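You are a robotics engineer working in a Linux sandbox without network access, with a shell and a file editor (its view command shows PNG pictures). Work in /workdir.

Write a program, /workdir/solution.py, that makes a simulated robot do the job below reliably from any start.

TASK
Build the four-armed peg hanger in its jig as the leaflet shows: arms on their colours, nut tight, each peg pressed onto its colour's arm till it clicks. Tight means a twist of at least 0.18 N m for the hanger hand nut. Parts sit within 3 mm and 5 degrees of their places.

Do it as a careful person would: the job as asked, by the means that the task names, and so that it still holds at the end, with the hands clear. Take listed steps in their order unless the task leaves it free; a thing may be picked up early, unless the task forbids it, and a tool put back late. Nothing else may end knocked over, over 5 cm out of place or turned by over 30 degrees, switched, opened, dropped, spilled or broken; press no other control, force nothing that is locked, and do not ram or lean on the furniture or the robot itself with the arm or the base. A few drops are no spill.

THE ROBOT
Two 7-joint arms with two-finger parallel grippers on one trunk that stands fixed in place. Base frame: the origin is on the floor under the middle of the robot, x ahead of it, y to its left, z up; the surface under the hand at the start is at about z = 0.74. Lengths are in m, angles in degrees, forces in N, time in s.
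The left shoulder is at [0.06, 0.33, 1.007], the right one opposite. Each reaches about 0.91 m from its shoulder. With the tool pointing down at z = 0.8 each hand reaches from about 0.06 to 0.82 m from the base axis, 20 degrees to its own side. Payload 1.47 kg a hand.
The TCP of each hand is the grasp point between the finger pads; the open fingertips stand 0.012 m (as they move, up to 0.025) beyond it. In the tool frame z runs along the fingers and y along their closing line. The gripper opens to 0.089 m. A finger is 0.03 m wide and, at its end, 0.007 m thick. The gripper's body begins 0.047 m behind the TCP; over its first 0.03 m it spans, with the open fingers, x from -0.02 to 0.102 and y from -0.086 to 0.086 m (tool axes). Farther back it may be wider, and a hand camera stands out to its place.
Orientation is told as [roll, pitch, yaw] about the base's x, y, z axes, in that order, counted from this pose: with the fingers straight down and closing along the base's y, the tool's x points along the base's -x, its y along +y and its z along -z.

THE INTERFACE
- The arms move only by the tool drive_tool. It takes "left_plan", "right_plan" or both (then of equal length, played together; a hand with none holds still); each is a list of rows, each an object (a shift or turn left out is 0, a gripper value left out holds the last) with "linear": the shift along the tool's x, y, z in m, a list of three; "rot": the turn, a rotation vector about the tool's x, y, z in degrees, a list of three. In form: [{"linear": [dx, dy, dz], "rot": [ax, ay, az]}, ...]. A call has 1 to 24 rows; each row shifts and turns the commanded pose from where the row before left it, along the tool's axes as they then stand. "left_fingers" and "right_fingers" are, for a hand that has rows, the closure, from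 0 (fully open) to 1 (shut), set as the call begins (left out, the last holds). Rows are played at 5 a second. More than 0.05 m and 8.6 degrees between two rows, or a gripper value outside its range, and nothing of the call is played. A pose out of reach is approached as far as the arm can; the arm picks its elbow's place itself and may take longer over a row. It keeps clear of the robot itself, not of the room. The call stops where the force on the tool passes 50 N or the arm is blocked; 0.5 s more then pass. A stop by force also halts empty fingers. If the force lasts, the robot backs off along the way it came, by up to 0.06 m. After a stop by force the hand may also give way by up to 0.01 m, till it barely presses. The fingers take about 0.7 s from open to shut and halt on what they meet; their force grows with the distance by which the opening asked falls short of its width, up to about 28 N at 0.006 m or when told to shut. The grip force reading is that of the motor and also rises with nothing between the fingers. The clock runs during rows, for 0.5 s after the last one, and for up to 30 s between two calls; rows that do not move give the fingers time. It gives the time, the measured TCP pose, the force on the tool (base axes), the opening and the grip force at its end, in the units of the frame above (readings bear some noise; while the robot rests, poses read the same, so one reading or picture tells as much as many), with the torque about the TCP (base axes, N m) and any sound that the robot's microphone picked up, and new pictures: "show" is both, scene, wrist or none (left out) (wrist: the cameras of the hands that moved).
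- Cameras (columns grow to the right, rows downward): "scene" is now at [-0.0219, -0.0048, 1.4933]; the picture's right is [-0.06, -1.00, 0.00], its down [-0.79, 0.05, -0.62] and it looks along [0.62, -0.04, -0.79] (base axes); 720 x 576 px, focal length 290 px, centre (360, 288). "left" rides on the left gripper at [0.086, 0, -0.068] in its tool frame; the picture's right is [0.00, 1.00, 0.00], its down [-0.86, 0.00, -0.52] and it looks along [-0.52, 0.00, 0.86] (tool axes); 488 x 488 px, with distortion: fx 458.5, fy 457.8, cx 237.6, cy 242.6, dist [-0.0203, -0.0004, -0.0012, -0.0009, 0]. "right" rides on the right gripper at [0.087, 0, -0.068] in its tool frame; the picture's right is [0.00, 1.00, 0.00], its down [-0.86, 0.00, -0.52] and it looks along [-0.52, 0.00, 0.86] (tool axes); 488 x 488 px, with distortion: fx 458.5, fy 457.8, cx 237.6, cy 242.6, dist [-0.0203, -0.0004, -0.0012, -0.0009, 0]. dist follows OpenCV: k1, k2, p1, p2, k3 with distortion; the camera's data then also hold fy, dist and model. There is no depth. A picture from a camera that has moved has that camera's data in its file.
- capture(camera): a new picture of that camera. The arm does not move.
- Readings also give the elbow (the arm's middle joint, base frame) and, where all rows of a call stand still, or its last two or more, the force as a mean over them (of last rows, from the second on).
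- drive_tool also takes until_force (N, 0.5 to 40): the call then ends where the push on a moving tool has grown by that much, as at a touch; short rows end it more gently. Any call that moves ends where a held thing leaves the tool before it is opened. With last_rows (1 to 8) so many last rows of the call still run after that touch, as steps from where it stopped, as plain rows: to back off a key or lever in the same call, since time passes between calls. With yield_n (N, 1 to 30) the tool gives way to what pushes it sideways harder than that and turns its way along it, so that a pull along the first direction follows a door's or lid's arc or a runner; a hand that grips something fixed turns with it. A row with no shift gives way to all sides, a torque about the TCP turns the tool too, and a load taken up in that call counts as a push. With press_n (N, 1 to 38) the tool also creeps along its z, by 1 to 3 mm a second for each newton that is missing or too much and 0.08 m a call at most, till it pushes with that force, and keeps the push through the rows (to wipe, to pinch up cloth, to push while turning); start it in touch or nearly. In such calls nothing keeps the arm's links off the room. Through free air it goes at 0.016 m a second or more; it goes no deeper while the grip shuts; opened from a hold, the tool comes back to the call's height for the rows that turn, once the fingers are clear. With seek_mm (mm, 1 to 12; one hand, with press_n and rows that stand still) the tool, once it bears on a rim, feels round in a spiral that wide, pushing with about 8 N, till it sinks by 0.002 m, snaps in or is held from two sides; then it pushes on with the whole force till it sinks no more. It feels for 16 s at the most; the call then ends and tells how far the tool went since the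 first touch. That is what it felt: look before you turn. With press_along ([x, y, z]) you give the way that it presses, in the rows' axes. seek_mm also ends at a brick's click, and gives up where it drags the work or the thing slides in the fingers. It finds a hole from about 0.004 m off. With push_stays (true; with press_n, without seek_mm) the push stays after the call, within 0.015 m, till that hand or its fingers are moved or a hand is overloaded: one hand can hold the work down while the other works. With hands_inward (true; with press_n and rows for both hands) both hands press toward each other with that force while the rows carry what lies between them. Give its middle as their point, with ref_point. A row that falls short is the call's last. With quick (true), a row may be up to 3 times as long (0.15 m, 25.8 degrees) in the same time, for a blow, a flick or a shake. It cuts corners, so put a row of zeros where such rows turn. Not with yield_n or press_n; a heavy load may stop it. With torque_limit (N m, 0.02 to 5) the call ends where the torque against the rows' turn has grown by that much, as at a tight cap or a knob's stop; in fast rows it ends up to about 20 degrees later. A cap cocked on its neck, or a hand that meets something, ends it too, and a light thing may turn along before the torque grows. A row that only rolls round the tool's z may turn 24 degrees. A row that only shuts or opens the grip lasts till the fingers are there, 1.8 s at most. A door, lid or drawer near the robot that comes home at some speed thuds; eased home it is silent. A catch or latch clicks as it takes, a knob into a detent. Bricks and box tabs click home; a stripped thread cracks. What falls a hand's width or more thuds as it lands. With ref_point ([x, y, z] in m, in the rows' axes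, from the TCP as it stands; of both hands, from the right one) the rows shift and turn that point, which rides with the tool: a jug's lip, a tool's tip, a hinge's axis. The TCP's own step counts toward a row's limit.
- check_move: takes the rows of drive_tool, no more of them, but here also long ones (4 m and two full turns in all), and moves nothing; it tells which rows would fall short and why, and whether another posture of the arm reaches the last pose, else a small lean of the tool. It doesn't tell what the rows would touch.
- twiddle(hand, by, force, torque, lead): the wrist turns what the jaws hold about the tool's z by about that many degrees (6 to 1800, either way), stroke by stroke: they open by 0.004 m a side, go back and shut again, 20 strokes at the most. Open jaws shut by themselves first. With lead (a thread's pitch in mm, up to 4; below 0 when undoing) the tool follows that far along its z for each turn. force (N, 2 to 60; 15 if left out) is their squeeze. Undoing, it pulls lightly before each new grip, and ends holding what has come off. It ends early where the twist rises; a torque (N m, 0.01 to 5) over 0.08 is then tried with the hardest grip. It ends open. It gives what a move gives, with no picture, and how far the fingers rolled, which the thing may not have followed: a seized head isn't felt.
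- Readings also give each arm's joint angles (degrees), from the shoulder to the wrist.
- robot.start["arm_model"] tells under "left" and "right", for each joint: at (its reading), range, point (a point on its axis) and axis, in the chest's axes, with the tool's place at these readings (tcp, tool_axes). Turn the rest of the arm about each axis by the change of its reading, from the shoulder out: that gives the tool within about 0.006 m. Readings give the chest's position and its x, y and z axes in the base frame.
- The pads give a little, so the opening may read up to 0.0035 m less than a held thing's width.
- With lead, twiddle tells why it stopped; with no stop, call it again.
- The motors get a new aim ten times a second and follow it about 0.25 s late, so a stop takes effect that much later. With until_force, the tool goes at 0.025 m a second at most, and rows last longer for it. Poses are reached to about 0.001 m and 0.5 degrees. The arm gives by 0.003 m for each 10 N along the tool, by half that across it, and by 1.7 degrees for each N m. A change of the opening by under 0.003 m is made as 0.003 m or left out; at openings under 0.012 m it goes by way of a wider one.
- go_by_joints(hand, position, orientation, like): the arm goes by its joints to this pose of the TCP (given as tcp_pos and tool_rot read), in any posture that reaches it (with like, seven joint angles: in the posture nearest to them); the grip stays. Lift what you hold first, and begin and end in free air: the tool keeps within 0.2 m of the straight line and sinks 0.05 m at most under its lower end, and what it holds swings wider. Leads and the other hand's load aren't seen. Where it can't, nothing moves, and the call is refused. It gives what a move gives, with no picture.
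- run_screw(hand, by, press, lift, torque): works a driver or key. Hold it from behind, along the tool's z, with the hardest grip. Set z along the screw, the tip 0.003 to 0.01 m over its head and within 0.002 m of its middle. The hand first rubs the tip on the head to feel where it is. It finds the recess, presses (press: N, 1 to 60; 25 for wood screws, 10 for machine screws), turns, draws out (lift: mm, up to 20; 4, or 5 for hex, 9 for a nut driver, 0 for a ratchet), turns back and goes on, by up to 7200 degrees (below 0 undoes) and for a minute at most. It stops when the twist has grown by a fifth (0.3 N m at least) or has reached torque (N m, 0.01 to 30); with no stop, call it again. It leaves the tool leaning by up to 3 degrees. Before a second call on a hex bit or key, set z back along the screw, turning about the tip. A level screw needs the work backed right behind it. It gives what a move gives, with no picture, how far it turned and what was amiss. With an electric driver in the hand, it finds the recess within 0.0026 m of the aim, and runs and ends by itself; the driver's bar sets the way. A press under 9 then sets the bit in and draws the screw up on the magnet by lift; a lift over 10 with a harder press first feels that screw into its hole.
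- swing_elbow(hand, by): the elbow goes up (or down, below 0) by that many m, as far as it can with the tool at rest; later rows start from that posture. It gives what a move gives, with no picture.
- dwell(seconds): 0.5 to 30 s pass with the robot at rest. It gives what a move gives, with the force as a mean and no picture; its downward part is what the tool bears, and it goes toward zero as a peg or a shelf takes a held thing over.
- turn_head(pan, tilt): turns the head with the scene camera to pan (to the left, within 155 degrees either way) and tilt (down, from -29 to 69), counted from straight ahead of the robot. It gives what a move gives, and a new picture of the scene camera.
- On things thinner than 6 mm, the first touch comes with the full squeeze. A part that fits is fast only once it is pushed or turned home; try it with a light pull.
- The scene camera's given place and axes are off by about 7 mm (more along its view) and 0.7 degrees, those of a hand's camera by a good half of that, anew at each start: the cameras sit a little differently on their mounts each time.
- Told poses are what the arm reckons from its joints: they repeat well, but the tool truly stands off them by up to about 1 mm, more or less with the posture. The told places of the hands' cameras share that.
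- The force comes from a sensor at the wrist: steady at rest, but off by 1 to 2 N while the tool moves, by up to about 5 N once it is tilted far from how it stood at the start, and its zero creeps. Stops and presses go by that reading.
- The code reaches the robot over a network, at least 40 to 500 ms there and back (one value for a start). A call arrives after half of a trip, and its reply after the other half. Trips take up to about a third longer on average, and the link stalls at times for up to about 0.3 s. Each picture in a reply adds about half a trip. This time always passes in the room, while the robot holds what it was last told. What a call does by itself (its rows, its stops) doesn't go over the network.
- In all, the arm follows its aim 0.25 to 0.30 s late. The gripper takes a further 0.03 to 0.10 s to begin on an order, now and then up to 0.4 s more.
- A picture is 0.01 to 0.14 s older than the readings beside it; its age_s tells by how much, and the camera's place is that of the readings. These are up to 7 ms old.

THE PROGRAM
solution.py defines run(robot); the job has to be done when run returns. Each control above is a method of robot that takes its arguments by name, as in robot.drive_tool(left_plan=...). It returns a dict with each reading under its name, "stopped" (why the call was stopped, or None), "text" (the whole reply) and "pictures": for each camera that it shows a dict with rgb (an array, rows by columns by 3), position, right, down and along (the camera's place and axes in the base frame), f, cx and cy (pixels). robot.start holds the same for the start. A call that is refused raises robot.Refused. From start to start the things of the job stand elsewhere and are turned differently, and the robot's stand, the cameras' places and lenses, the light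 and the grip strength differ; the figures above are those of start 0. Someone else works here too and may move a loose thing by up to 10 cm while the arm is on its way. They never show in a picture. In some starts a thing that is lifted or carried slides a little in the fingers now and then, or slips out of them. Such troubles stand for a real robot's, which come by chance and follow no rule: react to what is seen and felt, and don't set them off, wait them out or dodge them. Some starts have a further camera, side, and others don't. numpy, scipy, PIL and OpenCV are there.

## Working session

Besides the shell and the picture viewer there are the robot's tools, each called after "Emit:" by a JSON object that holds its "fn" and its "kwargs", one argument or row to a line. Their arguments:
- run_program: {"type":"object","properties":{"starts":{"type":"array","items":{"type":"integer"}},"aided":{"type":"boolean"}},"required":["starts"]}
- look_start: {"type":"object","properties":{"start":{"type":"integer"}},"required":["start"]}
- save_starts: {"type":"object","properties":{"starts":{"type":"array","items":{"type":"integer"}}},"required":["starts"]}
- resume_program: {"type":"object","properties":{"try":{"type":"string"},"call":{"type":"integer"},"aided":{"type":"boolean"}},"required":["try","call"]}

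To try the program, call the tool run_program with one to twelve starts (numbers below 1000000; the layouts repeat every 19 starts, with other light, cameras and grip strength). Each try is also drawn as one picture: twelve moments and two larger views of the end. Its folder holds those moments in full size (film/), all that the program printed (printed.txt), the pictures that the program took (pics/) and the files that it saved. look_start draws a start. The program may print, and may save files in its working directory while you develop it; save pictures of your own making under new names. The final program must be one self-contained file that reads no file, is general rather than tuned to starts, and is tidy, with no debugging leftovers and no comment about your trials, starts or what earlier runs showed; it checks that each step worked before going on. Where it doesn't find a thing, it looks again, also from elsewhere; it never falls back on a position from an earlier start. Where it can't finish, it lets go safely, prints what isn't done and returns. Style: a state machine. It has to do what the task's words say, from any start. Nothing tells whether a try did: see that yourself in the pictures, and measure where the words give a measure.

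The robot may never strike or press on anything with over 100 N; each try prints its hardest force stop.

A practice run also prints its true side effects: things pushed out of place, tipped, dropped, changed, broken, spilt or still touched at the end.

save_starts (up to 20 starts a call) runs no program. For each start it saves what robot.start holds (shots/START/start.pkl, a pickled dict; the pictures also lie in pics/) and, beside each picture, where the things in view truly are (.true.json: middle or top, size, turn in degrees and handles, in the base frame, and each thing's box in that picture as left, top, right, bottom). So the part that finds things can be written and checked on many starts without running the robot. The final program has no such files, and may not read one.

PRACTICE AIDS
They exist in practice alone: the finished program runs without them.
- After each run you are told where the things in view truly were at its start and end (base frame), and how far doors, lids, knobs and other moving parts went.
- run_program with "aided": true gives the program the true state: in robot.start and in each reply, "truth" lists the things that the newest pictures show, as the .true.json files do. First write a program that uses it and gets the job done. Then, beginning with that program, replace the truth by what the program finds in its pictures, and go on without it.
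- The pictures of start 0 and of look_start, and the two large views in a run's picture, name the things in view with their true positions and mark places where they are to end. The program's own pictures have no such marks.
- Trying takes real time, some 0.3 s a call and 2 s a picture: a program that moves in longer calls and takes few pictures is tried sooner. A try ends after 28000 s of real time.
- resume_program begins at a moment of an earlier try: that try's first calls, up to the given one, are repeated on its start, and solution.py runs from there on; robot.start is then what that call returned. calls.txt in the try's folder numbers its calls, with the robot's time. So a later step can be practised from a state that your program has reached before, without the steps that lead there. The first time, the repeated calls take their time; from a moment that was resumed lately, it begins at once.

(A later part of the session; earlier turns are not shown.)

```bash
cd /workdir && cat src/a_geom.py src/c_robot.py
```

```text
"""Build the four-armed peg hanger in its jig.

Both hand cameras are calibrated on the hub's coloured seats. From then on all
poses are 4 x 4 matrices in the jig's frame: the origin is the middle of the
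hub's top, z is up and x points between the yellow and the pink seat. Parts are
found by colour, measured by fitting their outlines, and moved with grasps that
are checked for reach and clearance. A state machine (class Job) takes the
leaflet's steps in order and checks each one before it goes on.
"""
import itertools
from collections import Counter, namedtuple

import cv2
import numpy as np
from scipy import ndimage
from scipy.spatial import ConvexHull
from scipy.spatial.transform import Rotation

MM = 0.001


# ---------------------------------------------------------------- rigid motions

def frame(position=(0, 0, 0), rotation=np.eye(3)):
    pose = np.eye(4)
    pose[:3, :3], pose[:3, 3] = rotation, position
    return pose


def shift(x=0.0, y=0.0, z=0.0):
    return frame((x, y, z))


def turn(axis, degrees):
    return frame(rotation=Rotation.from_euler(axis, degrees, degrees=True).as_matrix())


def nudge(step):
    """The motion for a shift (m) and a rotation vector (rad), six numbers."""
    return frame(step[:3], Rotation.from_rotvec(step[3:6]).as_matrix())


def step_between(first, second):
    """The six numbers that nudge first, in its own axes, to second."""
    change = inverse(first) @ second
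    return np.r_[change[:3, 3], Rotation.from_matrix(change[:3, :3]).as_rotvec()]


def gap(first, second):
    """Distance (m) and angle (degrees) between two poses."""
    step = step_between(first, second)
    return np.linalg.norm(step[:3]), np.degrees(np.linalg.norm(step[3:]))


def inverse(pose):
    return np.linalg.inv(pose)


def apply(pose, points):
    """Points carried by a pose, or by each of a stack of poses."""
    return points @ np.swapaxes(pose[..., :3, :3], -1, -2) + pose[..., None, :3, 3]


def raised(pose, height):
    pose = pose.copy()
    pose[..., 2, 3] += height
    return pose


def unit(vector):
    return vector / (np.linalg.norm(vector, axis=-1, keepdims=True) + 1e-12)


def dot(first, second):
    return (first * second).sum(-1)


def heading(pose):
    return np.degrees(np.arctan2(pose[1, 0], pose[0, 0]))


def level(pose, height):
    """A pose laid flat at a height."""
    return shift(*pose[:2, 3], height) @ turn('z', heading(pose))


def lean(pose):
    """Degrees between a pose's z and the vertical, upward."""
    return np.degrees(np.arccos(np.clip(pose[..., 2, 2], -1, 1)))


def swing(first, second):
    """Rotation vector of the shortest turn from one direction to another."""
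    axis = np.cross(first, second)
    return unit(axis) * np.arctan2(np.linalg.norm(axis), dot(first, second))


def spread(shift_mm, turn_degrees):
    """Standard deviations of the six numbers of a step."""
    return np.r_[np.broadcast_to(shift_mm, 3) * MM, np.radians(np.broadcast_to(turn_degrees, 3))]


DOWN = turn('y', 180)       # the tool with its fingers straight down


# ---------------------------------------------------------------- shapes (mm)

def box(xs, ys, zs):
    return np.array(list(itertools.product(xs, ys, zs))) * MM


def lathe(profile, x=0.0, sides=20):
    """A convex round piece from (radius, height) pairs."""
    angles = np.arange(sides) * 2 * np.pi / sides
    return np.array([(x + r * np.cos(a), r * np.sin(a), z) for r, z in profile for a in angles]) * MM


def slab(outline, half_width):
    """A convex outline in x and z, drawn out along y."""
    return np.array([(x, y, z) for x, z in outline for y in (-half_width, half_width)]) * MM


def surface_points(pieces, spacing):
    """Points all over convex pieces, about spacing apart."""
    points = []
    for piece in pieces:
        for a, b, c in piece[ConvexHull(piece).simplices]:
            count = int(2 * max(map(np.linalg.norm, (a - b, b - c, c - a))) / spacing) + 1
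            i, j = np.triu_indices(count + 1)
            points.append(a + np.outer(i, b - c) / count + np.outer(j, c - a) / count)
    points = np.concatenate(points)
    _, kept = np.unique(np.round(points / spacing), axis=0, return_index=True)
    return np.concatenate([points[kept]] + [piece for piece in pieces if len(piece) <= 12])


class Shape:
    """A kind of part.

    pieces are convex, and so are the fewer blocks that enclose them; ribs may stand off them by roughness. entry
    is how far the part goes down over its pins or stud. postures are the ways to lie that a search tries, with
    the longest side along x; look_alikes are the turns that leave the outline nearly as it is. rims are the
    holes as (x, z, radius, side of z that they face), marks the holes and studs as (x, z, side).
    """

    def __init__(self, name, pieces, blocks=(), height=0, entry=0, postures=(), look_alikes=(), rims=(), marks=(),
                 roughness=0.0):
        self.name, self.pieces, self.blocks, self.marks = name, pieces, blocks, marks
        self.roughness = roughness * MM
        self.rims = [(x * MM, z * MM, radius * MM, side) for x, z, radius, side in rims]
        self.middle, self.entry = np.array([0, 0, height / 2 * MM]), entry * MM
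        self.postures = [turn('zxy', angles) for angles in postures]
        self.look_alikes = [np.eye(4)] + [frame(self.middle) @ turn(axis, 180) @ frame(-self.middle) for axis in look_alikes]
        self.cloud = surface_points(pieces, 4 * MM)
        self.skin = surface_points(pieces, 1.5 * MM)
        self.size = np.linalg.norm(self.cloud - self.middle, axis=1).max()


def mirrored(outline):
    return [slab(outline, 6), slab([(-x, z) for x, z in outline], 6)]


STUDS, HOLES = (-14.5, 25.5, 65.5), (-66.5, -51.5)      # along an arm, from its middle
BAR = box((-74.5, 74.5), (-9, 9), (0, 10))
ARM = Shape('arm', [BAR] + [lathe([(2.5, 10), (2.5, 15), (1.3, 17)], x, 10) for x in STUDS], [BAR], 10, 9.5,
            [(0, roll, 0) for roll in (0, 45, 90, 135)], 'xyz',
            [(x, z, 3.25, side) for x in HOLES for z, side in ((10, 1), (0, -1))],
            [(x, z, side) for x in HOLES for z, side in ((10, 1), (0, -1))] + [(x, 12, 1) for x in STUDS])
PLATE = Shape('clamp plate', [lathe([(44, 0), (44, 4)], sides=48), lathe([(14, 4), (14, 14)])],
              [lathe([(44.5, 0), (44.5, 4)]), lathe([(14.5, 4), (14.5, 14)], sides=12)], 4, 20,
              [(0, 0, 0), (0, 18, 0), (0, -18, 0), (0, 0, 18), (0, 0, -18)], 'x', [(0, 14, 4.5, 1), (0, 0, 4.5, -1)])
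NUT = Shape('nut', [lathe([(15.9, 0), (16.7, 1.5), (16.7, 14.5), (15.9, 16)], sides=24)],
            [lathe([(17.5, 0), (17.5, 16)], sides=12)], 16, 6,
            [(0, 0, 0), (0, 45, 0), (0, -45, 0), (0, 0, 45), (0, 0, -45), (0, 90, 0), (0, 0, 90)], '',
            [(0, 16, 4, 1), (0, 0, 4, -1)], roughness=0.5)
PEG = Shape('peg', [lathe([(6, 0), (6, 8), (2.2, 12)], sides=16), lathe([(2.2, 12), (2.2, 31)], sides=8)]
            + mirrored([(13.3, 12), (10.5, 12), (0.3, 32), (6.2, 31)])
            + mirrored([(0.3, 32), (6.2, 31), (7, 42), (2.8, 42)])
            + mirrored([(2.8, 42), (7, 42), (3.3, 56), (0.2, 56), (0.2, 53)]),
            [slab([(side * x, z) for x, z in ((6, 0), (13.3, 12), (7, 42), (3.3, 56)) for side in (1, -1)], 6)], 56, 7,
            [(yaw, 0, pitch) for pitch in (90, -90) for yaw in (0, 45, 90, 135)])

SEATS = {'yellow': 45, 'blue': 135, 'green': -135, 'pink': -45}     # directions from the hub's middle
PEG_ORDER = ('pink', 'yellow', 'blue', 'green')
ARM_RADIUS = 88.5 * MM              # from the hub's middle to a seated arm's middle
HUB_PLAY = 0.95                     # how many degrees the hub turns either way in the jig
ARM_TOP, PLATE_TOP = 10 * MM, 24 * MM
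BOARD_Z, TABLE_Z = -86 * MM, -100 * MM
BOARD = box((-150, 150), (-380, 380), (-100, -86))
POST_BLOCKS = [apply(turn('z', angle), box((138, 162), (-14, 14), (-86, 0))) for angle in SEATS.values()]
POSTS = Shape('posts', POST_BLOCKS, POST_BLOCKS)
HUB = Shape('hub', [lathe([(45.8, -7), (45.8, 0)], sides=48)], [lathe([(46.3, -7), (46.3, 0)])])
STAND = box((-29, 29), (-40, 40), (-86, -6))
CENTRE = [*HUB.pieces, lathe([(4, 0), (4, 30)], sides=8), STAND]
HUB_PINS = [apply(turn('z', angle), lathe([(2.8, 0), (2.8, 9.5)], x, 8)) for angle in SEATS.values() for x in (22, 37)]
RACK = [shift(x * MM, side * y * MM, BOARD_Z) for x in (-62, -120) for y in (185, 243, 301) for side in (1, -1)]
RACK_PINS = [apply(pose, lathe([(2.5, 0), (2.5, 8)], sides=8)) for pose in RACK]
SEARCH_FROM, SEARCH_TO = (-0.3, -0.56), (0.36, 0.56)
LEAFLET_WIDTH, LEAFLET_HEIGHT, LEAFLET_SLOPE = 0.43, 0.275, 1.8
HUB_ABOVE_FLOOR = 0.74 - TABLE_Z    # roughly; the cameras measure it


def arm_seat(colour):
    return turn('z', SEATS[colour]) @ shift(ARM_RADIUS)


# ---------------------------------------------------------------- the robot

FULL_OPENING = 89 * MM
UPPER_ARM, FOREARM, FOREARM_KINK, WRIST_OFFSET, TOOL_LENGTH = 0.2977, 0.3512, np.radians(12.75), 0.076, 0.247
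ROW_SHIFT, ROW_TURN, CALL_ROWS = 0.045, 8.2, 24
PRESS_STEP, PRESS_STEPS, PRESS_FORCE = 4 * MM, 16, 44
PUSH_GIVE, SIDE_GIVE = 0.45 * MM, 0.2 * MM      # by how much the arm gives for each newton
OWN_SIDE = (-0.21, 0.5)     # how far a hand may go to its side of the jig's middle: clear of the other, over the table

# spare reach (m), the wrist's bend and the last joint's turn (degrees), and the elbow's height over the shoulder
Posture = namedtuple('Posture', 'spare bend twist elbow')


class Trouble(Exception):
    """A step did not go as it should."""


class Lost(Trouble):
    """The part is not as it was thought to be."""


class Dropped(Trouble):
    """The held part is no longer in the hand."""


TROUBLES = (Trouble, ValueError, IndexError, cv2.error)     # a fit to a poor picture may break down, too


def fingertip(opening):
    """How far the fingertips stand beyond the TCP."""
    return np.sqrt(0.055 ** 2 - (opening / 2 - 0.009) ** 2) - 0.030


def finger_pieces(opening):
    inner, tip = opening / 2 / MM, fingertip(opening) / MM
    return [np.concatenate([box((-half, half), (side * inner, side * (inner + thick)), [tip - up]) for half, up in outline])
            for side in (1, -1) for thick, outline in ((7, [(16, 0), (16, 14)]), (13, [(11, 7.5), (16, 13), (16, 40)]))]


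def knuckle_pieces(opening):
    inner, tip = opening / 2 / MM, fingertip(opening) / MM
    wide = 57 + 0.7 * inner
    return [np.concatenate([box((-half, half), [side * y], [z]) for y, z in outline])
            for side in (1, -1) for half, outline in (
                (15, [(inner, tip - 40), (inner + 13, tip - 40), (inner + 31, tip - 57), (inner + 5, tip - 70)]),
                (9, [(inner + 29, tip - 54), (wide, -39), (wide, -48), (52, -70), (20, -55)]))]


BODY = [np.concatenate([box((-24, 24), (-52, 52), [-46]), box((-38, 38), (-46, 46), [-150])]),
        box((-57, -30), (-17, 17), (-120, -78)), box((66, 104), (-20, 20), (-98, -47)),
        box((24, 66), (-8, 8), (-125, -47)), lathe([(54, -150), (54, -290)], sides=12)]


class Hand:
    """One arm: where its tool is, what it can reach, and its moves, all in the jig's frame."""

    def __init__(self, robot, name):
        self.robot, self.name = robot, name
        self.side = 1 if name == 'left' else -1
        self.reply = robot.start
        self.shoulder = np.add(robot.start['chest position'], robot.start['arm_model'][name]['point'][0])
        self.jig = np.eye(4)            # the jig in the base frame, as this arm reckons it
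        self.mount = np.eye(4)          # the true camera in the told camera's frame
        self.told_mount = np.eye(4)     # the told camera in the tool's frame
        self.offset = np.zeros(6)       # tool as told by the camera's data, less tool as told by the readings
        self.white_gain = np.ones(3)
        self.aim = self.told()
        self.clicked = False
        self.parked = False
        self.learn_mount([Picture(robot.start['pictures'][name], self)])

    def learn_mount(self, pictures):
        mounts = np.array([inverse(picture.told_tool) @ picture.told for picture in pictures])
        self.told_mount = frame(mounts[:, :3, 3].mean(0), Rotation.from_matrix(mounts[:, :3, :3]).mean().as_matrix())

    def reading(self, name):
        return self.reply[f'{self.name}_{name}']

    def told(self):
        rotation = Rotation.from_euler('xyz', self.reading('tool_rot'), degrees=True).as_matrix()
        return frame(self.reading('tcp_pos'), rotation) @ DOWN

    def corrected(self, pose, sign):
        rotation = Rotation.from_rotvec(sign * self.offset[3:]).as_matrix() @ pose[:3, :3]
        return frame(pose[:3, 3] + sign * self.offset[:3], rotation)

    @property
    def pose(self):
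        return inverse(self.jig) @ self.corrected(self.told(), 1)

    @property
    def aimed(self):
        return inverse(self.jig) @ self.corrected(self.aim, 1)

    @property
    def opening(self):
        return self.reading('grip_width')

    @property
    def force(self):
        return self.reading('force') @ self.jig[:3, :3]

    @property
    def camera(self):
        """The true camera in the tool's frame."""
        return self.told_mount @ self.mount

    def posture(self, poses):
        """How the arm stands at poses, with its elbow up."""
        poses = self.jig @ poses
        x, z = poses[..., :3, 0], poses[..., :3, 2]
        flange = poses[..., :3, 3] - TOOL_LENGTH * z - self.shoulder
        forearm = unit(flange * (1, 1, 0))
        for _ in range(5):
            outward = unit(forearm - dot(forearm, z)[..., None] * z)
            wrist = flange - WRIST_OFFSET * outward
            span = np.linalg.norm(wrist, axis=-1)
            fold = np.arccos(np.clip((span ** 2 + FOREARM ** 2 - UPPER_ARM ** 2) / (2 * span * FOREARM), -1, 1))
            rise = (np.arcsin(wrist[..., 2] / span) - fold - FOREARM_KINK)[..., None]
            forearm = np.cos(rise) * unit(wrist * (1, 1, 0)) + np.sin(rise) * (0, 0, 1)
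        bend = np.degrees(np.arccos(np.clip(dot(forearm, z), -1, 1)))
        twist = np.degrees(np.arctan2(dot(np.cross(outward, x), z), dot(outward, x)))
        elbow = wrist[..., 2] - FOREARM * np.sin(rise[..., 0] + FOREARM_KINK)
        return Posture(np.minimum(UPPER_ARM + FOREARM - span, span - 0.2), bend, twist, elbow)

    def strain(self, poses):
        """0 for an easy pose, growing toward the arm's limits, infinite beyond them."""
        spare, bend, twist, _ = self.posture(poses)
        tool, flange = self.side * poses[..., 1, 3], self.side * (poses[..., 1, 3] - TOOL_LENGTH * poses[..., 1, 2])
        inmost, outmost = np.minimum(tool, flange), np.maximum(tool, flange)
        nearness = [1 - spare / 0.04, 2 - spare / 0.006, (35 - bend) / 15, (abs(twist) - 140) / 25, 0.7 * inmost / OWN_SIDE[0]]
        cost = 2 * (np.clip(nearness, 0, None) ** 2).sum(0)
        within = (spare > 0.006) & (bend > 18) & (bend < 150) & (abs(twist) < 165)
        return np.where(within & (inmost > OWN_SIDE[0]) & (outmost < OWN_SIDE[1]), cost, np.inf)

    def call(self, control, **arguments):
        """Make a call that moves this hand, take in its readings and keep track of the commanded pose."""
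        try:
            self.reply = getattr(self.robot, control)(**arguments)
        except self.robot.Refused as refusal:
            self.aim = self.told()
            raise Trouble(f'a move was refused: {refusal}')
        heard = ' '.join(line for line in self.reply['text'].splitlines() if line.startswith('heard'))
        self.clicked |= 'snap' in heard or 'click' in heard
        stopped = self.reply['stopped']
        distance, angle = gap(self.aim, self.told())
        if stopped:
            self.aim = self.told()
        elif np.linalg.norm(self.reading('force')) < 3:
            self.aim = self.told() if distance > 6 * MM or angle > 3 or control == 'twiddle' else \
                self.aim @ nudge(0.35 * step_between(self.aim, self.told()))
        if stopped and 'left the tool' in stopped:
            raise Dropped('it left the fingers')
        return stopped

    def drive(self, poses, row_shift=ROW_SHIFT, rest=0, opening=None, **options):
        """Go through poses in straight steps, then rest for some rows. Tells why it stopped, or None."""
        aims = [self.aim]
        for pose in poses:
            start, goal = aims[-1], self.corrected(self.jig @ pose, -1)
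            distance, angle = gap(start, goal)
            count = int(max(distance / row_shift, angle / ROW_TURN)) + 1
            step = step_between(start, goal)
            aims += [start @ nudge(step * (index + 1) / count) for index in range(count)]
        aims += [aims[-1]] * rest
        if opening is not None:
            options[f'{self.name}_fingers'] = float(np.clip(1 - opening / FULL_OPENING, 0, 1))
        for first in range(0, len(aims) - 1, CALL_ROWS):
            part = aims[first:first + CALL_ROWS + 1]
            steps = [step_between(a, b).round(7) for a, b in zip(part, part[1:])]
            rows = [{'linear': step[:3].tolist(), 'rot': np.degrees(step[3:]).tolist()} for step in steps]
            self.aim = part[-1]
            stopped = self.call('drive_tool', **{f'{self.name}_plan': rows}, **options)
            if stopped:
                return stopped
        return None

    def move(self, poses, **options):
        """Go through poses in free air."""
        stopped = self.drive(poses, **options)
        if stopped or gap(self.pose, poses[-1])[0] > 12 * MM:
            raise Trouble(f'the {self.name} hand did not get where it was sent: {stopped}')

    def touch(self, goal, force, row_shift=4 * MM):
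        """Go straight toward a pose until the tool meets a force. Tells whether it did."""
        start = self.aim
        way = unit(self.jig[:3, :3] @ (goal - self.aimed)[:3, 3])
        if not self.drive([goal], row_shift=row_shift, until_force=force):
            return False
        self.aim = frame(way * dot(way, (self.told() - start)[:3, 3])) @ start
        return True

    def press(self, held, depth, first_force, unloaded):
        """Push a thing, whose pose is held, straight down step by step until it clicks; then ease off.

        It gets more than first_force only as it sinks, and goes no further than depth. The arm gives sideways and
        tilts under load, so each step also works off the tilt, the side force, and the drift along the thing's y.
        """
        start, tip, across, sideways = self.pose, held[:3, 3], held[:3, 1], np.zeros(3)
        for _ in range(PRESS_STEPS):
            moved = self.pose @ inverse(start)
            load, drift = self.force - unloaded, (moved @ held - held)[:3, 3]
            force = np.interp(-drift[2], (0.5 * MM, 2 * MM), (first_force, PRESS_FORCE))
            if self.clicked or load[2] > force or -drift[2] > depth:
                break
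            sideways = 0.4 * sideways + (SIDE_GIVE * load - 0.7 * dot(drift, across) * across) * (1, 1, 0)
            down = min(PRESS_STEP, (force - load[2]) * PUSH_GIVE + MM)
            step = nudge(np.r_[sideways - (0, 0, down), -0.8 * Rotation.from_matrix(moved[:3, :3]).as_rotvec()])
            if self.drive([frame(tip) @ step @ frame(-tip) @ self.aimed], rest=2):
                break
            tip = tip + step[:3, 3]
        self.drive([raised(self.pose, 0.5 * MM)], row_shift=8 * MM, rest=2)

    def lift_elbow(self):
        """Bring the elbow back up if it has swung out to the side."""
        sunk = self.shoulder[2] + self.posture(self.pose).elbow - self.reading('elbow')[2]
        if sunk > 0.025:
            self.call('swing_elbow', hand=self.name, by=round(float(sunk), 3))

    @property
    def wound(self):
        """Whether the joints have drifted toward a flipped shoulder or wrist, where they run into their ends."""
        angles = self.reading('joint angles')
        return abs(angles[2]) > 70 or angles[5] < 0

    def unwind(self):
        """Bring the joints back to the plain posture for the present pose, which has to be high in free air."""
        angles, (_, bend, twist, _) = self.reading('joint angles'), self.posture(self.pose)
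        x, y, _ = self.reading('tcp_pos') - self.shoulder
        like = [np.degrees(np.arctan2(y, x)), 0, 0, angles[3], 0, bend, -twist]
        self.call('go_by_joints', hand=self.name, position=self.reading('tcp_pos'), orientation=self.reading('tool_rot'),
                  like=[round(float(angle), 1) for angle in like])

    def grip(self, opening):
        self.drive([], rest=2, opening=opening)

    def settle(self, goal, tolerance=0.4 * MM):
        """Work off what is left of a move's error."""
        for attempt in range(4):
            distance, angle = gap(self.pose, goal)
            if distance < tolerance * (1 + attempt / 3) and angle < 0.3 + 0.05 * attempt:
                return
            error = step_between(self.pose, goal)
            self.drive([self.aimed @ nudge(0.6 * error) if attempt else goal], rest=1)

    def sweep(self, start, goal):
        """Poses along a straight move whose turn keeps the last joint inside its range."""
        tilt = swing(start[:3, 2], goal[:3, 2])
        tilted = frame(rotation=Rotation.from_rotvec(tilt).as_matrix() @ start[:3, :3])
        short = heading(inverse(tilted) @ goal)
        wanted = self.posture(goal).twist - self.posture(start).twist
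        roll = short + 360 * np.round((wanted - short) / 360)
        distance = np.linalg.norm(goal[:3, 3] - start[:3, 3])
        count = int(max(distance / ROW_SHIFT, np.hypot(roll, np.degrees(np.linalg.norm(tilt))) / ROW_TURN)) + 1
        return [frame(start[:3, 3] + share * (goal[:3, 3] - start[:3, 3]),
                      Rotation.from_rotvec(share * tilt).as_matrix() @ start[:3, :3]) @ turn('z', share * roll)
                for share in np.arange(1, count + 1) / count]

    def look(self):
        """A new picture from this hand's camera."""
        picture = Picture(self.robot.capture(camera=self.name)['pictures'][self.name], self)
        tool, told = picture.told @ inverse(self.told_mount), self.told()
        offset = np.r_[tool[:3, 3] - told[:3, 3], Rotation.from_matrix(tool[:3, :3] @ told[:3, :3].T).as_rotvec()]
        if np.linalg.norm(offset[:3]) < 5 * MM:
            self.offset = offset
        return picture
```

```bash
cd /workdir && cat src/g_job.py | sed -n 1,330p
```

```text
# ---------------------------------------------------------------- the job

OVERVIEW = [(0.08, 0.03), (0.08, 0.27), (-0.12, 0.31)]      # spots to look at, on a hand's own side
OUTSKIRTS = [(-0.16, 0.0), (0.22, 0.1), (0.2, 0.42), (-0.05, 0.48)]
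NEAR, FAR = 0.19, 0.44      # distances to look from
PROBES = np.array([(0, 0), (0, 0), (1.5, 0), (-1.5, 0), (0, 0), (0, 1.3), (0, -1.3), (2.8, 0), (-2.8, 0)]) * MM    # aims after misses
NUT_TORQUE, NUT_PITCH = 0.27, 1.5
ASIDE = 24 * MM
STRAIGHT = 2 * MM       # how far an arm's outer stud may lie off its line
EMPTY = 6 * MM      # shut fingers hold nothing under this opening
DRAG_DEPTH = 1.2 * MM       # how hard the fingers bear on a part that they drag
ATTEMPTS = 16


class Job:
    """The state machine. Each state is a method that returns the next state, or None at the end."""

    def __init__(self, robot):
        self.hands = [Hand(robot, name) for name in ('right', 'left')]
        self.world = World()
        self.calibrated = False
        self.part = None        # the part being worked on
        self.places = None      # the poses in which it may sit, on its landmark
        self.seat = None        # the one chosen
        self.hand = None        # the hand and the grasp for it
        self.grasp = None
        self.way = None         # along which it is to be pushed or dragged
        self.dragging = False
        self.holding = False
        self.unloaded = None    # the force reading before the part touched its seat
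        self.trouble = None
        self.attempts = Counter()
        self.hindrances = Counter()     # how often the fingers met something on their way to a part
        self.misses = Counter()         # how often a part did not go onto its seat
        self.corrections = Counter()    # how often an arm was taken to be straightened

    @property
    def seats(self):
        return self.world.landmark(self.part).pose @ self.places

    @property
    def held(self):
        """The pose of the part in the hand."""
        return self.hand.pose @ inverse(self.grasp.pose)

    def run(self):
        state = self.find_jig
        while state:
            try:
                state = state()
            except TROUBLES as trouble:
                print(f'{self.part or "jig"}: {trouble}')
                self.trouble = trouble
                self.attempts[self.part] += 1
                state = self.recover if self.attempts[self.part] < ATTEMPTS else self.give_up

    # ------------------------------------------------------------ moving and looking

    def travel(self, hand, goal, opening=None, relief=None):
        """Take a hand to a pose in free air, with the other one out of the way."""
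        for other in self.hands:
            if other is not hand and not other.parked:
                self.park(other, relief=relief)
        self.go(hand, goal, opening, relief)

    def go(self, hand, goal, opening=None, relief=None):
        carrying = self.holding and hand is self.hand
        load = apply(inverse(self.grasp.pose), self.part.shape.cloud) if carrying else None
        narrower = opening is not None and opening < hand.opening
        hand.parked = False
        way = route(hand, goal, opening if narrower else hand.opening, relief or self.world.relief(), load)
        for stretch in np.array_split(way, len(way) // 16 + 1):
            hand.move(stretch, rest=1, opening=opening if narrower else None)
            hand.lift_elbow()
        if opening is not None and opening > hand.opening + 2 * MM:
            hand.grip(opening)

    def park(self, hand, aside=0.42, relief=None):
        place = shift(0.37 - hand.jig[0, 3], hand.side * aside, 0.24) @ turn('z', 180) @ DOWN
        self.go(hand, place, relief=relief)
        hand.parked = True

    def views(self, hand, points, distance, count):
        """Pictures of points from several sides."""
        pictures = []
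        for pose in viewpoints(hand, np.reshape(points, (-1, 3)), distance, count, self.world.undercut(self.part)):
            self.travel(hand, pose, None if self.holding else FULL_OPENING)
            pictures.append(hand.look())
        return pictures

    def overview(self, hand):
        return [picture for x, y in OVERVIEW for picture in self.views(hand, (x, hand.side * y, BOARD_Z), FAR, 2)]

    def close_views(self, points, count=3):
        middle = points.mean(0)
        some = points[np.linspace(0, len(points) - 1, 12).astype(int)]
        return self.views(self.nearest_hand(middle), some - some.mean(0) + middle, NEAR, count)

    def nearest_hand(self, point):
        return min(self.hands, key=lambda hand: np.linalg.norm(apply(hand.jig, point[None])[0] - hand.shoulder)
                   + 0.06 * hand.parked)

    def inspect(self, part, points):
        """Look closely at what seems to be a part. Tells whether it is one; if so, its pose is taken."""
        pictures = self.close_views(points)
        clumps_seen = self.world.traces(part, pictures, points.mean(0)) if pictures else []
        part.inspected = any(self.world.identify(part, clump, pictures) for clump in clumps_seen[:2])
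        return part.inspected

    # ------------------------------------------------------------ states: getting to know the place

    def find_jig(self):
        """Find the hub from high up."""
        anything = Relief([box((-400, 600), (-700, 700), (0, 70))])
        hand, other = self.hands
        hand.jig = other.jig = shift(0.55, 0, HUB_ABOVE_FLOOR)
        self.park(other, 0.34, anything)
        for y, x in itertools.product((-0.04, 0.08, -0.2), (-0.14, -0.24, -0.05)):
            self.go(hand, shift(x, y, 0.26) @ DOWN, relief=anything)
            found = find_hub(hand.look(), 0)
            if found:
                hub = hand.jig @ found[1]
                hand.jig = other.jig = shift(*hub[:2, 3], HUB_ABOVE_FLOOR) @ turn('z', heading(hub))
                return self.survey
        raise Trouble('the hub is not to be seen')

    def survey(self):
        """Calibrate each hand on the jig, and look over the table with it."""
        world, overview = self.world, []
        for hand in self.hands:
            close = self.views(hand, (0, 0, 0), NEAR, 4)
            self.feel_level(hand)
            far = self.overview(hand)
            hand.learn_mount(close + far)
            hand.white_gain = white_gain(close)
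            for picture in close + far:
                picture.develop()
            if not calibrate(hand, close + far):
                raise Trouble(f'the {hand.name} camera does not agree with the jig')
            overview += far
        self.calibrated = True
        leaflet = find_leaflet(overview)
        world.leaflet = world.leaflet if leaflet is None else leaflet
        world.take_stock(overview)
        return self.next_step

    def feel_level(self, hand):
        """Touch a post's top with the fingertips, which fixes the jig's height."""
        opening = 6 * MM
        post = turn('z', hand.side * 135) @ shift(0.15, 0, fingertip(opening)) @ DOWN
        self.travel(hand, raised(post, 25 * MM), opening)
        hand.look()
        for depth, back in ((45 * MM, 4 * MM), (33 * MM, 25 * MM)):
            if not hand.touch(raised(hand.aimed, -depth), 2):
                raise Trouble('the post is not there')
            hand.jig = raised(hand.jig, hand.pose[2, 3] - fingertip(hand.opening))
            hand.move([raised(post, back)])

    def take_stock(self):
        """Look over the whole table again, as things may have been moved."""
        self.world.take_stock([picture for hand in self.hands for picture in self.overview(hand)])
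        return self.next_step

    # ------------------------------------------------------------ states: choosing and finding a part

    def next_step(self):
        """Choose the next part and its seats, in the leaflet's order."""
        world = self.world
        loose = [part for part in world.parts if part.seat is None]
        if not loose:
            return self.realign
        first = loose[0]
        alike = [part for part in loose if part.shape is first.shape and (part.shape is ARM or part.colour == first.colour)]
        missing = [part for part in alike if part.pose is None]
        if missing:
            self.part = missing[0]
            return self.search
        if first.shape is ARM:
            self.part = self.choose_arm(alike)
            seats = arm_seat(self.part.colour)[None]
        elif first.shape is PEG:
            self.part, seats = self.choose_peg(alike)
        else:
            self.part = first
            height = ARM_TOP if first is world.plate else PLATE_TOP
            seats = np.array([shift(z=height) @ turn('z', yaw) for yaw in range(0, 360, 30)])
        self.places = inverse(world.landmark(self.part).pose) @ seats
        return self.plan if self.part.inspected else self.examine

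    def choose_arm(self, arms):
        """The arm that lies nearest to the seats of the others, so that none of them comes to lie over it."""
        def clearance(arm):
            lines = [apply(arm_seat(other.colour), ARM.cloud[::9]) for other in arms if other is not arm]
            return min((np.linalg.norm(line[:, :2] - arm.pose[:2, 3], axis=1).min() for line in lines), default=0)
        return min(arms, key=lambda arm: clearance(arm) + (lean(arm.pose) > 60))

    def choose_peg(self, pegs):
        """The peg for the next free stud, out of the easiest way to share the studs among the pegs.

        The studs are taken from the hub outward, unless the hand has to lean far over the inner ones to reach the last.
        """
        arm = self.world.arms[pegs[0].colour]
        seats = [np.array([arm.pose @ shift(x * MM, 0, ARM_TOP) @ turn('z', yaw) for yaw in (0, 180)]) for x in STUDS]
        steep = np.array([grasp.pose for grasp in GRASPS[PEG] if lean(grasp.pose) > 155])
        if min(hand.strain(seats[-1][:, None] @ steep).min() for hand in self.hands) > 1:
            seats.reverse()
        seats = [seat for seat in seats if all(gap(seat[0], peg.pose)[0] > 15 * MM for peg in self.world.pegs_on(arm))]
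        costs = []
        for peg in pegs:
            relief = self.world.relief(peg)
            options = pick_options(self.hands, peg, relief)
            costs.append([getattr(direct_option(peg, options, seat, relief), 'cost', 30 if options else 60) for seat in seats])
        order = min(itertools.permutations(range(len(pegs))),
                    key=lambda order: sum(costs[peg][stud] * 0.99 ** stud for stud, peg in enumerate(order)))
        return pegs[order[0]], seats[0]

    def examine(self):
        """Measure the part from close by."""
        part = self.part
        if self.inspect(part, apply(part.pose, part.shape.cloud)):
            return self.plan
        raise Lost('it is not where it was')

    def search(self):
        """Look for a part: around where it was last, then all over the table."""
        part, world, pictures, tried = self.part, self.world, [], []
        spots = [(x, hand.side * y) for spots in (OVERVIEW, OUTSKIRTS) for hand in self.hands for x, y in spots]
        spots.sort(key=lambda spot: np.linalg.norm(spot - part.last_seen[:2]))
        for spot in [part.last_seen[:2]] + spots:
            target = np.r_[spot, BOARD_Z]
            pictures += self.views(self.nearest_hand(target), target, FAR, 3)
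            world.read_rack(pictures)
            if part.pose is not None:
                return self.next_step
            for clump in world.traces(part, pictures)[:3]:
                if all(np.linalg.norm(clump.mean(0) - place) > 20 * MM for place in tried):
                    tried.append(clump.mean(0))
                    if self.inspect(part, clump):
                        return self.next_step
        self.attempts[part] += ATTEMPTS // 2
        raise Trouble('it is not to be found')

    # ------------------------------------------------------------ states: moving a part

    def plan(self):
        """Choose the hand and the grasp: straight to the seat if possible, else by way of the board."""
        part, relief = self.part, self.world.relief(self.part)
        options = pick_options(self.hands, part, relief)
        hindered = self.hindrances[part] > 1
        cramped = not options or self.attempts[part] < ATTEMPTS // 2 and (options[0].cost > DARING or hindered)
        if cramped and all(gap(part.pose, pin)[0] > 3 * MM for pin in RACK):
            shove = best_shove(self.hands, part, self.world.undercut(part), 0 if hindered else choice(options))
            if shove:
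                self.hand, self.grasp, self.way, self.dragging = shove
                return self.shove
        best = direct_option(part, options, self.seats, relief)
        if options and (best is None or best.cost > options[0].cost + 12):
            stops = stopovers(self.hands, part, self.seats, relief)
            ways = [option._replace(cost=option.cost + 6 + best_stopover(option.hand, option.grasp, *stops, relief)[0])
                    for option in options[:60]]
            best = min(ways + [best] * bool(best), key=lambda option: option.cost)
        if best is None or best.cost == np.inf:
            raise Lost('no grasp reaches it')
        _, self.hand, self.grasp = best
        return self.pick

    def shove(self):
        """Push or drag the part a little way over the table, to where it can be gripped."""
        part, hand = self.part, self.hand
        self.sight_part()
        self.reach()
        if self.dragging:
            hand.touch(raised(hand.aimed, -18 * MM), 2, 2 * MM)
            hand.drive([raised(hand.aimed, -DRAG_DEPTH)], rest=1)
        hand.touch(frame(self.way + PUSH_GAP * unit(self.way)) @ hand.aimed, 6 if self.dragging else 4, 2 * MM)
        hand.move([backed(hand.aimed)], rest=1)
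        part.pose, part.inspected = frame(self.way) @ part.pose, False
        self.hindrances[part] = 0
        return self.once_more()

    def once_more(self):
        self.attempts[self.part] += 1
        return self.examine if self.attempts[self.part] < ATTEMPTS else self.give_up

    def pick(self):
        """Grip the part and lift it."""
        part, hand, grasp = self.part, self.hand, self.grasp
        self.sight_part()
        self.reach()
        self.close()
        error = step_between(part.pose @ grasp.pose, hand.pose) * (1, 0, 1, 0, 1, 0)
        grasp = grasp._replace(pose=grasp.pose @ nudge(error))
        self.grasp = rolled(grasp, hand.opening) if grasp.askew else grasp
        self.holding = True
        part.forget()
        if hand.touch(raised(hand.aimed, 14 * MM), 12, 5 * MM):
            self.let_go()
            raise Lost('it is caught')
        hand.move([raised(hand.aimed, 20 * MM)], rest=1)
        self.check_hold(hand.look())
        return self.deliver

    def sight_part(self):
        """Go to just above the part and check its place from there."""
        part, hand = self.part, self.hand
        self.travel(hand, backed(part.pose @ self.grasp.pose), self.grasp.opening)
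        fit = self.world.measure(part, part.pose, part.doubt, [hand.look()])
        if fit.support < 0.5 or fit.count < 20 or gap(fit.pose, part.pose)[0] > 5 * MM:
            raise Lost('it is not where it was')
        part.pose = fit.pose

    def reach(self):
        """Go the last stretch to the part."""
        hand, goal = self.hand, self.part.pose @ self.grasp.pose
        hand.move([backed(goal, 22 * MM)], rest=1)
        hand.settle(backed(goal, 22 * MM), 0.6 * MM)
        if not hand.touch(goal, 5):
            hand.settle(goal, 0.5 * MM)
        elif gap(hand.pose, goal)[0] > (2.5 + 1.5 * min(2, self.hindrances[self.part])) * MM:
            self.hindrances[self.part] += 1
            raise Lost('the fingers met something on the way to it')

    def close(self):
        """Shut the fingers, and see by their opening that they hold the part."""
        hand, grasp = self.hand, self.grasp
        hand.grip(0)
        if not (8 * MM if grasp.askew else grasp.width - 3.5 * MM) < hand.opening < grasp.width + 2.5 * MM:
            hand.grip(grasp.opening)
```

```bash
cd /workdir && cat src/g_job.py | sed -n 330,600p
```

```text
            hand.grip(grasp.opening)
            raise Lost('the fingers did not close on it')

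    def check_hold(self, picture):
        """See how the part sits between the fingers. Tells how far it has moved there."""
        part, hand = self.part, self.hand
        if hand.opening < EMPTY:
            raise Dropped('the fingers are empty')
        guess, roll = picture.tool @ inverse(self.grasp.pose), 10 if self.grasp.askew else 0.4
        pads = picture.tool @ shift(z=fingertip(hand.opening) - 8 * MM)
        sideways = 1.5 + 4 * abs(picture.tool[2, 0]) if part.shape is PEG else 4
        steady = self.world.measure(part, guess, spread((0.3, 1, 0.3), (roll, 0.4, 0.5)), [picture], axes=pads)
        slid = self.world.measure(part, guess, spread((sideways, 1, 5), (roll, 8, 0.5)), [picture], axes=pads,
                                  reaches=(24, 14, 8, 4, 2))
        unsure = part.shape is PEG and gap(guess, slid.pose)[0] < 2.2 * MM
        fit = slid if slid.support > steady.support + 0.12 and not unsure else steady
        if fit.support < 0.45:
            return 0.0
        self.grasp = self.grasp._replace(pose=inverse(fit.pose) @ picture.tool)
        return gap(guess, fit.pose)[0]

    def deliver(self):
        """Carry the part to just over its seat, if the grasp allows, and see part and seat in one picture.

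        A peg is held a little aside for that, as it does not stand out against its arm.
        """
        part, hand, world = self.part, self.hand, self.world
        for _ in range(4):
            cost, seat = best_seat(hand, part, self.grasp, self.seats, world.relief())
            if cost == np.inf:
                break
            overs = [seat @ shift(0, side * ASIDE * (part.shape is PEG), part.shape.entry + 8 * MM) @ self.grasp.pose
                     for side in (1, -1)]
            self.travel(hand, max(overs, key=lambda pose: hand.posture(pose).spare))
            picture = hand.look()
            if self.check_hold(picture) < 1.5 * MM:
                self.seat = self.sight_seat(seat, picture)
                return self.insert
        return self.set_down

    def sight_seat(self, seat, picture):
        """A seat where a picture shows it, going by the thing that the held part is to be put on."""
        part, world = self.part, self.world
        mark, held = world.landmark(part), picture.tool @ inverse(self.grasp.pose)
        place, blinds = inverse(mark.pose) @ seat, [(part.colour, apply(held, block)) for block in part.shape.blocks]
        if part.shape is PEG:
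            if not world.follow(mark, [picture], blinds) and not self.misses[part]:
                raise self.miss('its arm is not where it was')
            return mark.pose @ place
        fit = world.measure(mark, mark.pose, spread((2, 2, 0.1), (0.1, 0.1, 2)), [picture], blinds, reaches=(10, 5, 2))
        return fit.pose @ place if fit.support > 0.7 and fit.count > 25 else seat

    def set_down(self):
        """Lay the part on a free spot of the board, to take it anew."""
        self.lay_aside()
        return self.once_more()

    def lay_aside(self):
        part, hand, relief = self.part, self.hand, self.world.relief()
        cost, pose = best_stopover(hand, self.grasp, *stopovers(self.hands, part, self.seats, relief), relief)
        if cost == np.inf:
            raise Trouble('there is no place to lay it down')
        self.travel(hand, raised(pose, 20 * MM) @ self.grasp.pose)
        self.check_hold(hand.look())
        hand.move([raised(pose, 8 * MM) @ self.grasp.pose])
        if hand.touch(raised(hand.aimed, -15 * MM), 2, 2 * MM) and lean(pose) > 10:
            hand.move([raised(hand.aimed, 2 * MM)])
        self.leave()
        start, opening = hand.aimed, hand.opening
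        for step in range(1, SLIP_STEPS + 1):
            hand.drive([slipped(start, step)], rest=1, opening=opening + step * SLIP_OPENING)
        self.draw_back()

    def leave(self):
        """Note that the held part stays where it is."""
        part = self.part
        part.pose, part.doubt, part.inspected = self.held, spread(1.5, 3), False
        self.holding = False

    def let_go(self):
        self.leave()
        self.open_up(RELEASE_OPENING)

    def open_up(self, extra):
        self.hand.grip(self.hand.opening + extra)
        self.draw_back()

    def draw_back(self):
        hand = self.hand
        hand.move([backed(hand.aimed, 14 * MM)], row_shift=7 * MM)
        hand.move([backed(hand.aimed, APPROACH - 14 * MM)], rest=1)

    # ------------------------------------------------------------ states: fitting a part

    def height(self):
        """How far the held part is over its seat."""
        return self.held[2, 3] - self.seat[2, 3]

    def miss(self, what):
        self.misses[self.part] += 1
        return Trouble(what)

    def insert(self):
        """Lower the part onto its pins, bolt or stud."""
        part, hand = self.part, self.hand
        probe = shift(*PROBES[self.misses[part] % len(PROBES)], part.shape.entry + 2 * MM)
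        over = self.seat @ probe @ self.grasp.pose
        hand.move([over], rest=1)
        hand.settle(over, 0.3 * MM)
        hand.clicked, self.unloaded = False, hand.force
        hand.touch(raised(hand.aimed, -part.shape.entry - 8 * MM), 4, 2.5 * MM)
        if part.shape is PEG:
            return self.press_home
        if part.shape is NUT:
            return self.tighten
        if self.height() > 2 * MM:
            raise self.miss('it does not go down')
        self.let_go()
        return self.verify

    def press_home(self):
        """Press the peg until it clicks. One that does not click but holds against a light pull is looked at."""
        part, hand = self.part, self.hand
        if self.height() > 1.5 * MM:
            hand.press(self.held, self.height() + 3 * MM, 18 if self.misses[part] < 4 else 30, self.unloaded)
        if hand.clicked:
            self.holding, part.pose, part.seat = False, self.seat, self.seat
            if np.linalg.norm(self.seat[:2, 3]) > ARM_RADIUS + np.mean(STUDS[1:]) * MM:
                return self.straighten
            self.open_up(RELEASE_OPENING)
            return self.next_step
        if hand.touch(raised(hand.aimed, 12 * MM), 8):
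            self.let_go()
            return self.verify
        raise self.miss('it does not click')

    def straighten(self):
        """Lead an arm by its outer peg to both ends of the play that the hub has in the jig, and back to the middle.

        An arm that is askew on the hub slips into line at one of the ends.
        """
        hand, start = self.hand, self.hand.pose
        x, y = (turn('z', -SEATS[self.part.colour]) @ self.held)[:2, 3]
        for angle in (HUB_PLAY, -HUB_PLAY, 0):
            goal = turn('z', angle - np.degrees(np.arctan2(y, x))) @ start
            if not hand.touch(goal, 5, 1.5 * MM):
                hand.settle(goal)
        self.open_up(SPARE_OPENING)
        return self.next_step

    def tighten(self):
        """Run the nut down until it takes the torque."""
        part, hand = self.part, self.hand
        hand.drive([raised(hand.aimed, -2.5 * MM)])
        self.holding, part.pose, part.doubt = False, self.seat, spread(1.5, 3)
        for _ in range(4):
            hand.call('twiddle', hand=hand.name, by=1800, force=15, torque=NUT_TORQUE, lead=NUT_PITCH)
            tight = 'rose to the torque' in hand.reply['text']
            if tight:
                break
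        hand.move([backed(hand.aimed)], rest=1)
        if not tight:
            raise Lost('it does not get tight')
        return self.verify

    def verify(self):
        """See that the part sits as it should."""
        part = self.part
        pictures = [self.hand.look()]
        for _ in range(2):
            fit = self.world.measure(part, self.seat, spread((2, 2, 0.5), (0.3, 0.3, 3)), pictures)
            distance, angle = gap(self.seat, fit.pose)
            if fit.support > 0.7 and fit.count > 25 and distance < 2.5 * MM and (angle < 1.5 or part.shape is not ARM):
                part.seat = self.seat
                part.pose = level(fit.pose, self.seat[2, 3])
                return self.next_step
            pictures = self.close_views(apply(self.seat, part.shape.cloud))
        raise Lost('it does not sit right')

    def realign(self):
        """Measure anew where the jig stands and how the arms lie on it, as both give to a push."""
        world = self.world
        pictures = self.views(self.hand, (0, 0, 0), FAR, 3)
        fit = world.measure(world.posts, np.eye(4), spread((8, 8, 0.3), (0.1, 0.1, 2)), pictures, reaches=(14, 8, 4, 2))
        if fit.support > 0.5 and fit.count > 120:
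            for hand in self.hands:
                hand.jig = hand.jig @ level(fit.pose, 0)
            for picture in pictures:
                picture.develop()
        for arm in world.arms.values():
            if arm.seat is not None:
                world.follow(arm, pictures)
        return self.deliver if self.holding else self.review

    def review(self):
        """See that the arms lie on their lines; if they do not, take the worst one by an outer peg."""
        askew = [arm for arm in self.world.arms.values() if off_line(arm) > STRAIGHT and self.corrections[arm] < 3]
        if not askew:
            return self.withdraw
        arm = max(askew, key=off_line)
        self.corrections[arm] += 1
        for peg in self.world.pegs_on(arm)[:0:-1]:
            for option in pick_options(self.hands, peg, self.world.relief(peg)):
                if is_square(option.grasp) and option.cost < DARING:
                    self.part, self.hand, self.grasp = peg, option.hand, option.grasp
                    self.travel(self.hand, backed(peg.pose @ self.grasp.pose), self.grasp.opening)
                    self.reach()
                    self.close()
                    return self.straighten
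        return self.review

    # ------------------------------------------------------------ states: trouble, and the end

    def recover(self):
        """Back away, drop what is no longer known, and go on from there."""
        part, trouble, self.trouble = self.part, self.trouble, None
        if self.holding and (isinstance(trouble, Dropped) or self.hand.opening < EMPTY):
            self.holding = False
            part.last_seen = self.held[:3, 3]
        elif isinstance(trouble, Lost) and part.seat is None:
            if not part.inspected:
                part.forget()
            part.inspected = False
        for hand in self.hands:
            if not self.holding and hand.reading('grip_force') > 10:
                hand.grip(hand.opening + RELEASE_OPENING)
            if hand.pose[2, 3] < 0.12:
                hand.drive([raised(hand.aimed, 25 * MM) if self.holding else backed(hand.aimed, 30 * MM)], row_shift=10 * MM)
        if not self.calibrated:
            return self.find_jig
        if self.holding:
            return {1: self.realign, 4: self.set_down}.get(self.misses[part], self.deliver)
        return self.take_stock if self.attempts[part] % 4 == 0 else self.next_step

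    def give_up(self):
        """Put down what is held: on a free spot, or else on whatever is under it."""
        for put_down in (self.lay_aside, self.lower):
            try:
                if self.holding:
                    put_down()
            except TROUBLES as trouble:
                print(f'{self.part}: {trouble}')
        return self.withdraw

    def lower(self):
        self.hand.touch(raised(self.hand.aimed, TABLE_Z - self.hand.aimed[2, 3]), 3, 10 * MM)
        self.let_go()

    def withdraw(self):
        """Take the hands clear and tell what is not done."""
        for hand in self.hands:
            try:
                if not hand.parked:
                    self.park(hand)
            except TROUBLES as trouble:
                print(trouble)
        undone = [str(part) for part in self.world.parts if part.seat is None]
        print('Not fitted: ' + ', '.join(undone) if undone else 'The hanger is built.')
        return None


def run(robot):
    Job(robot).run()
```

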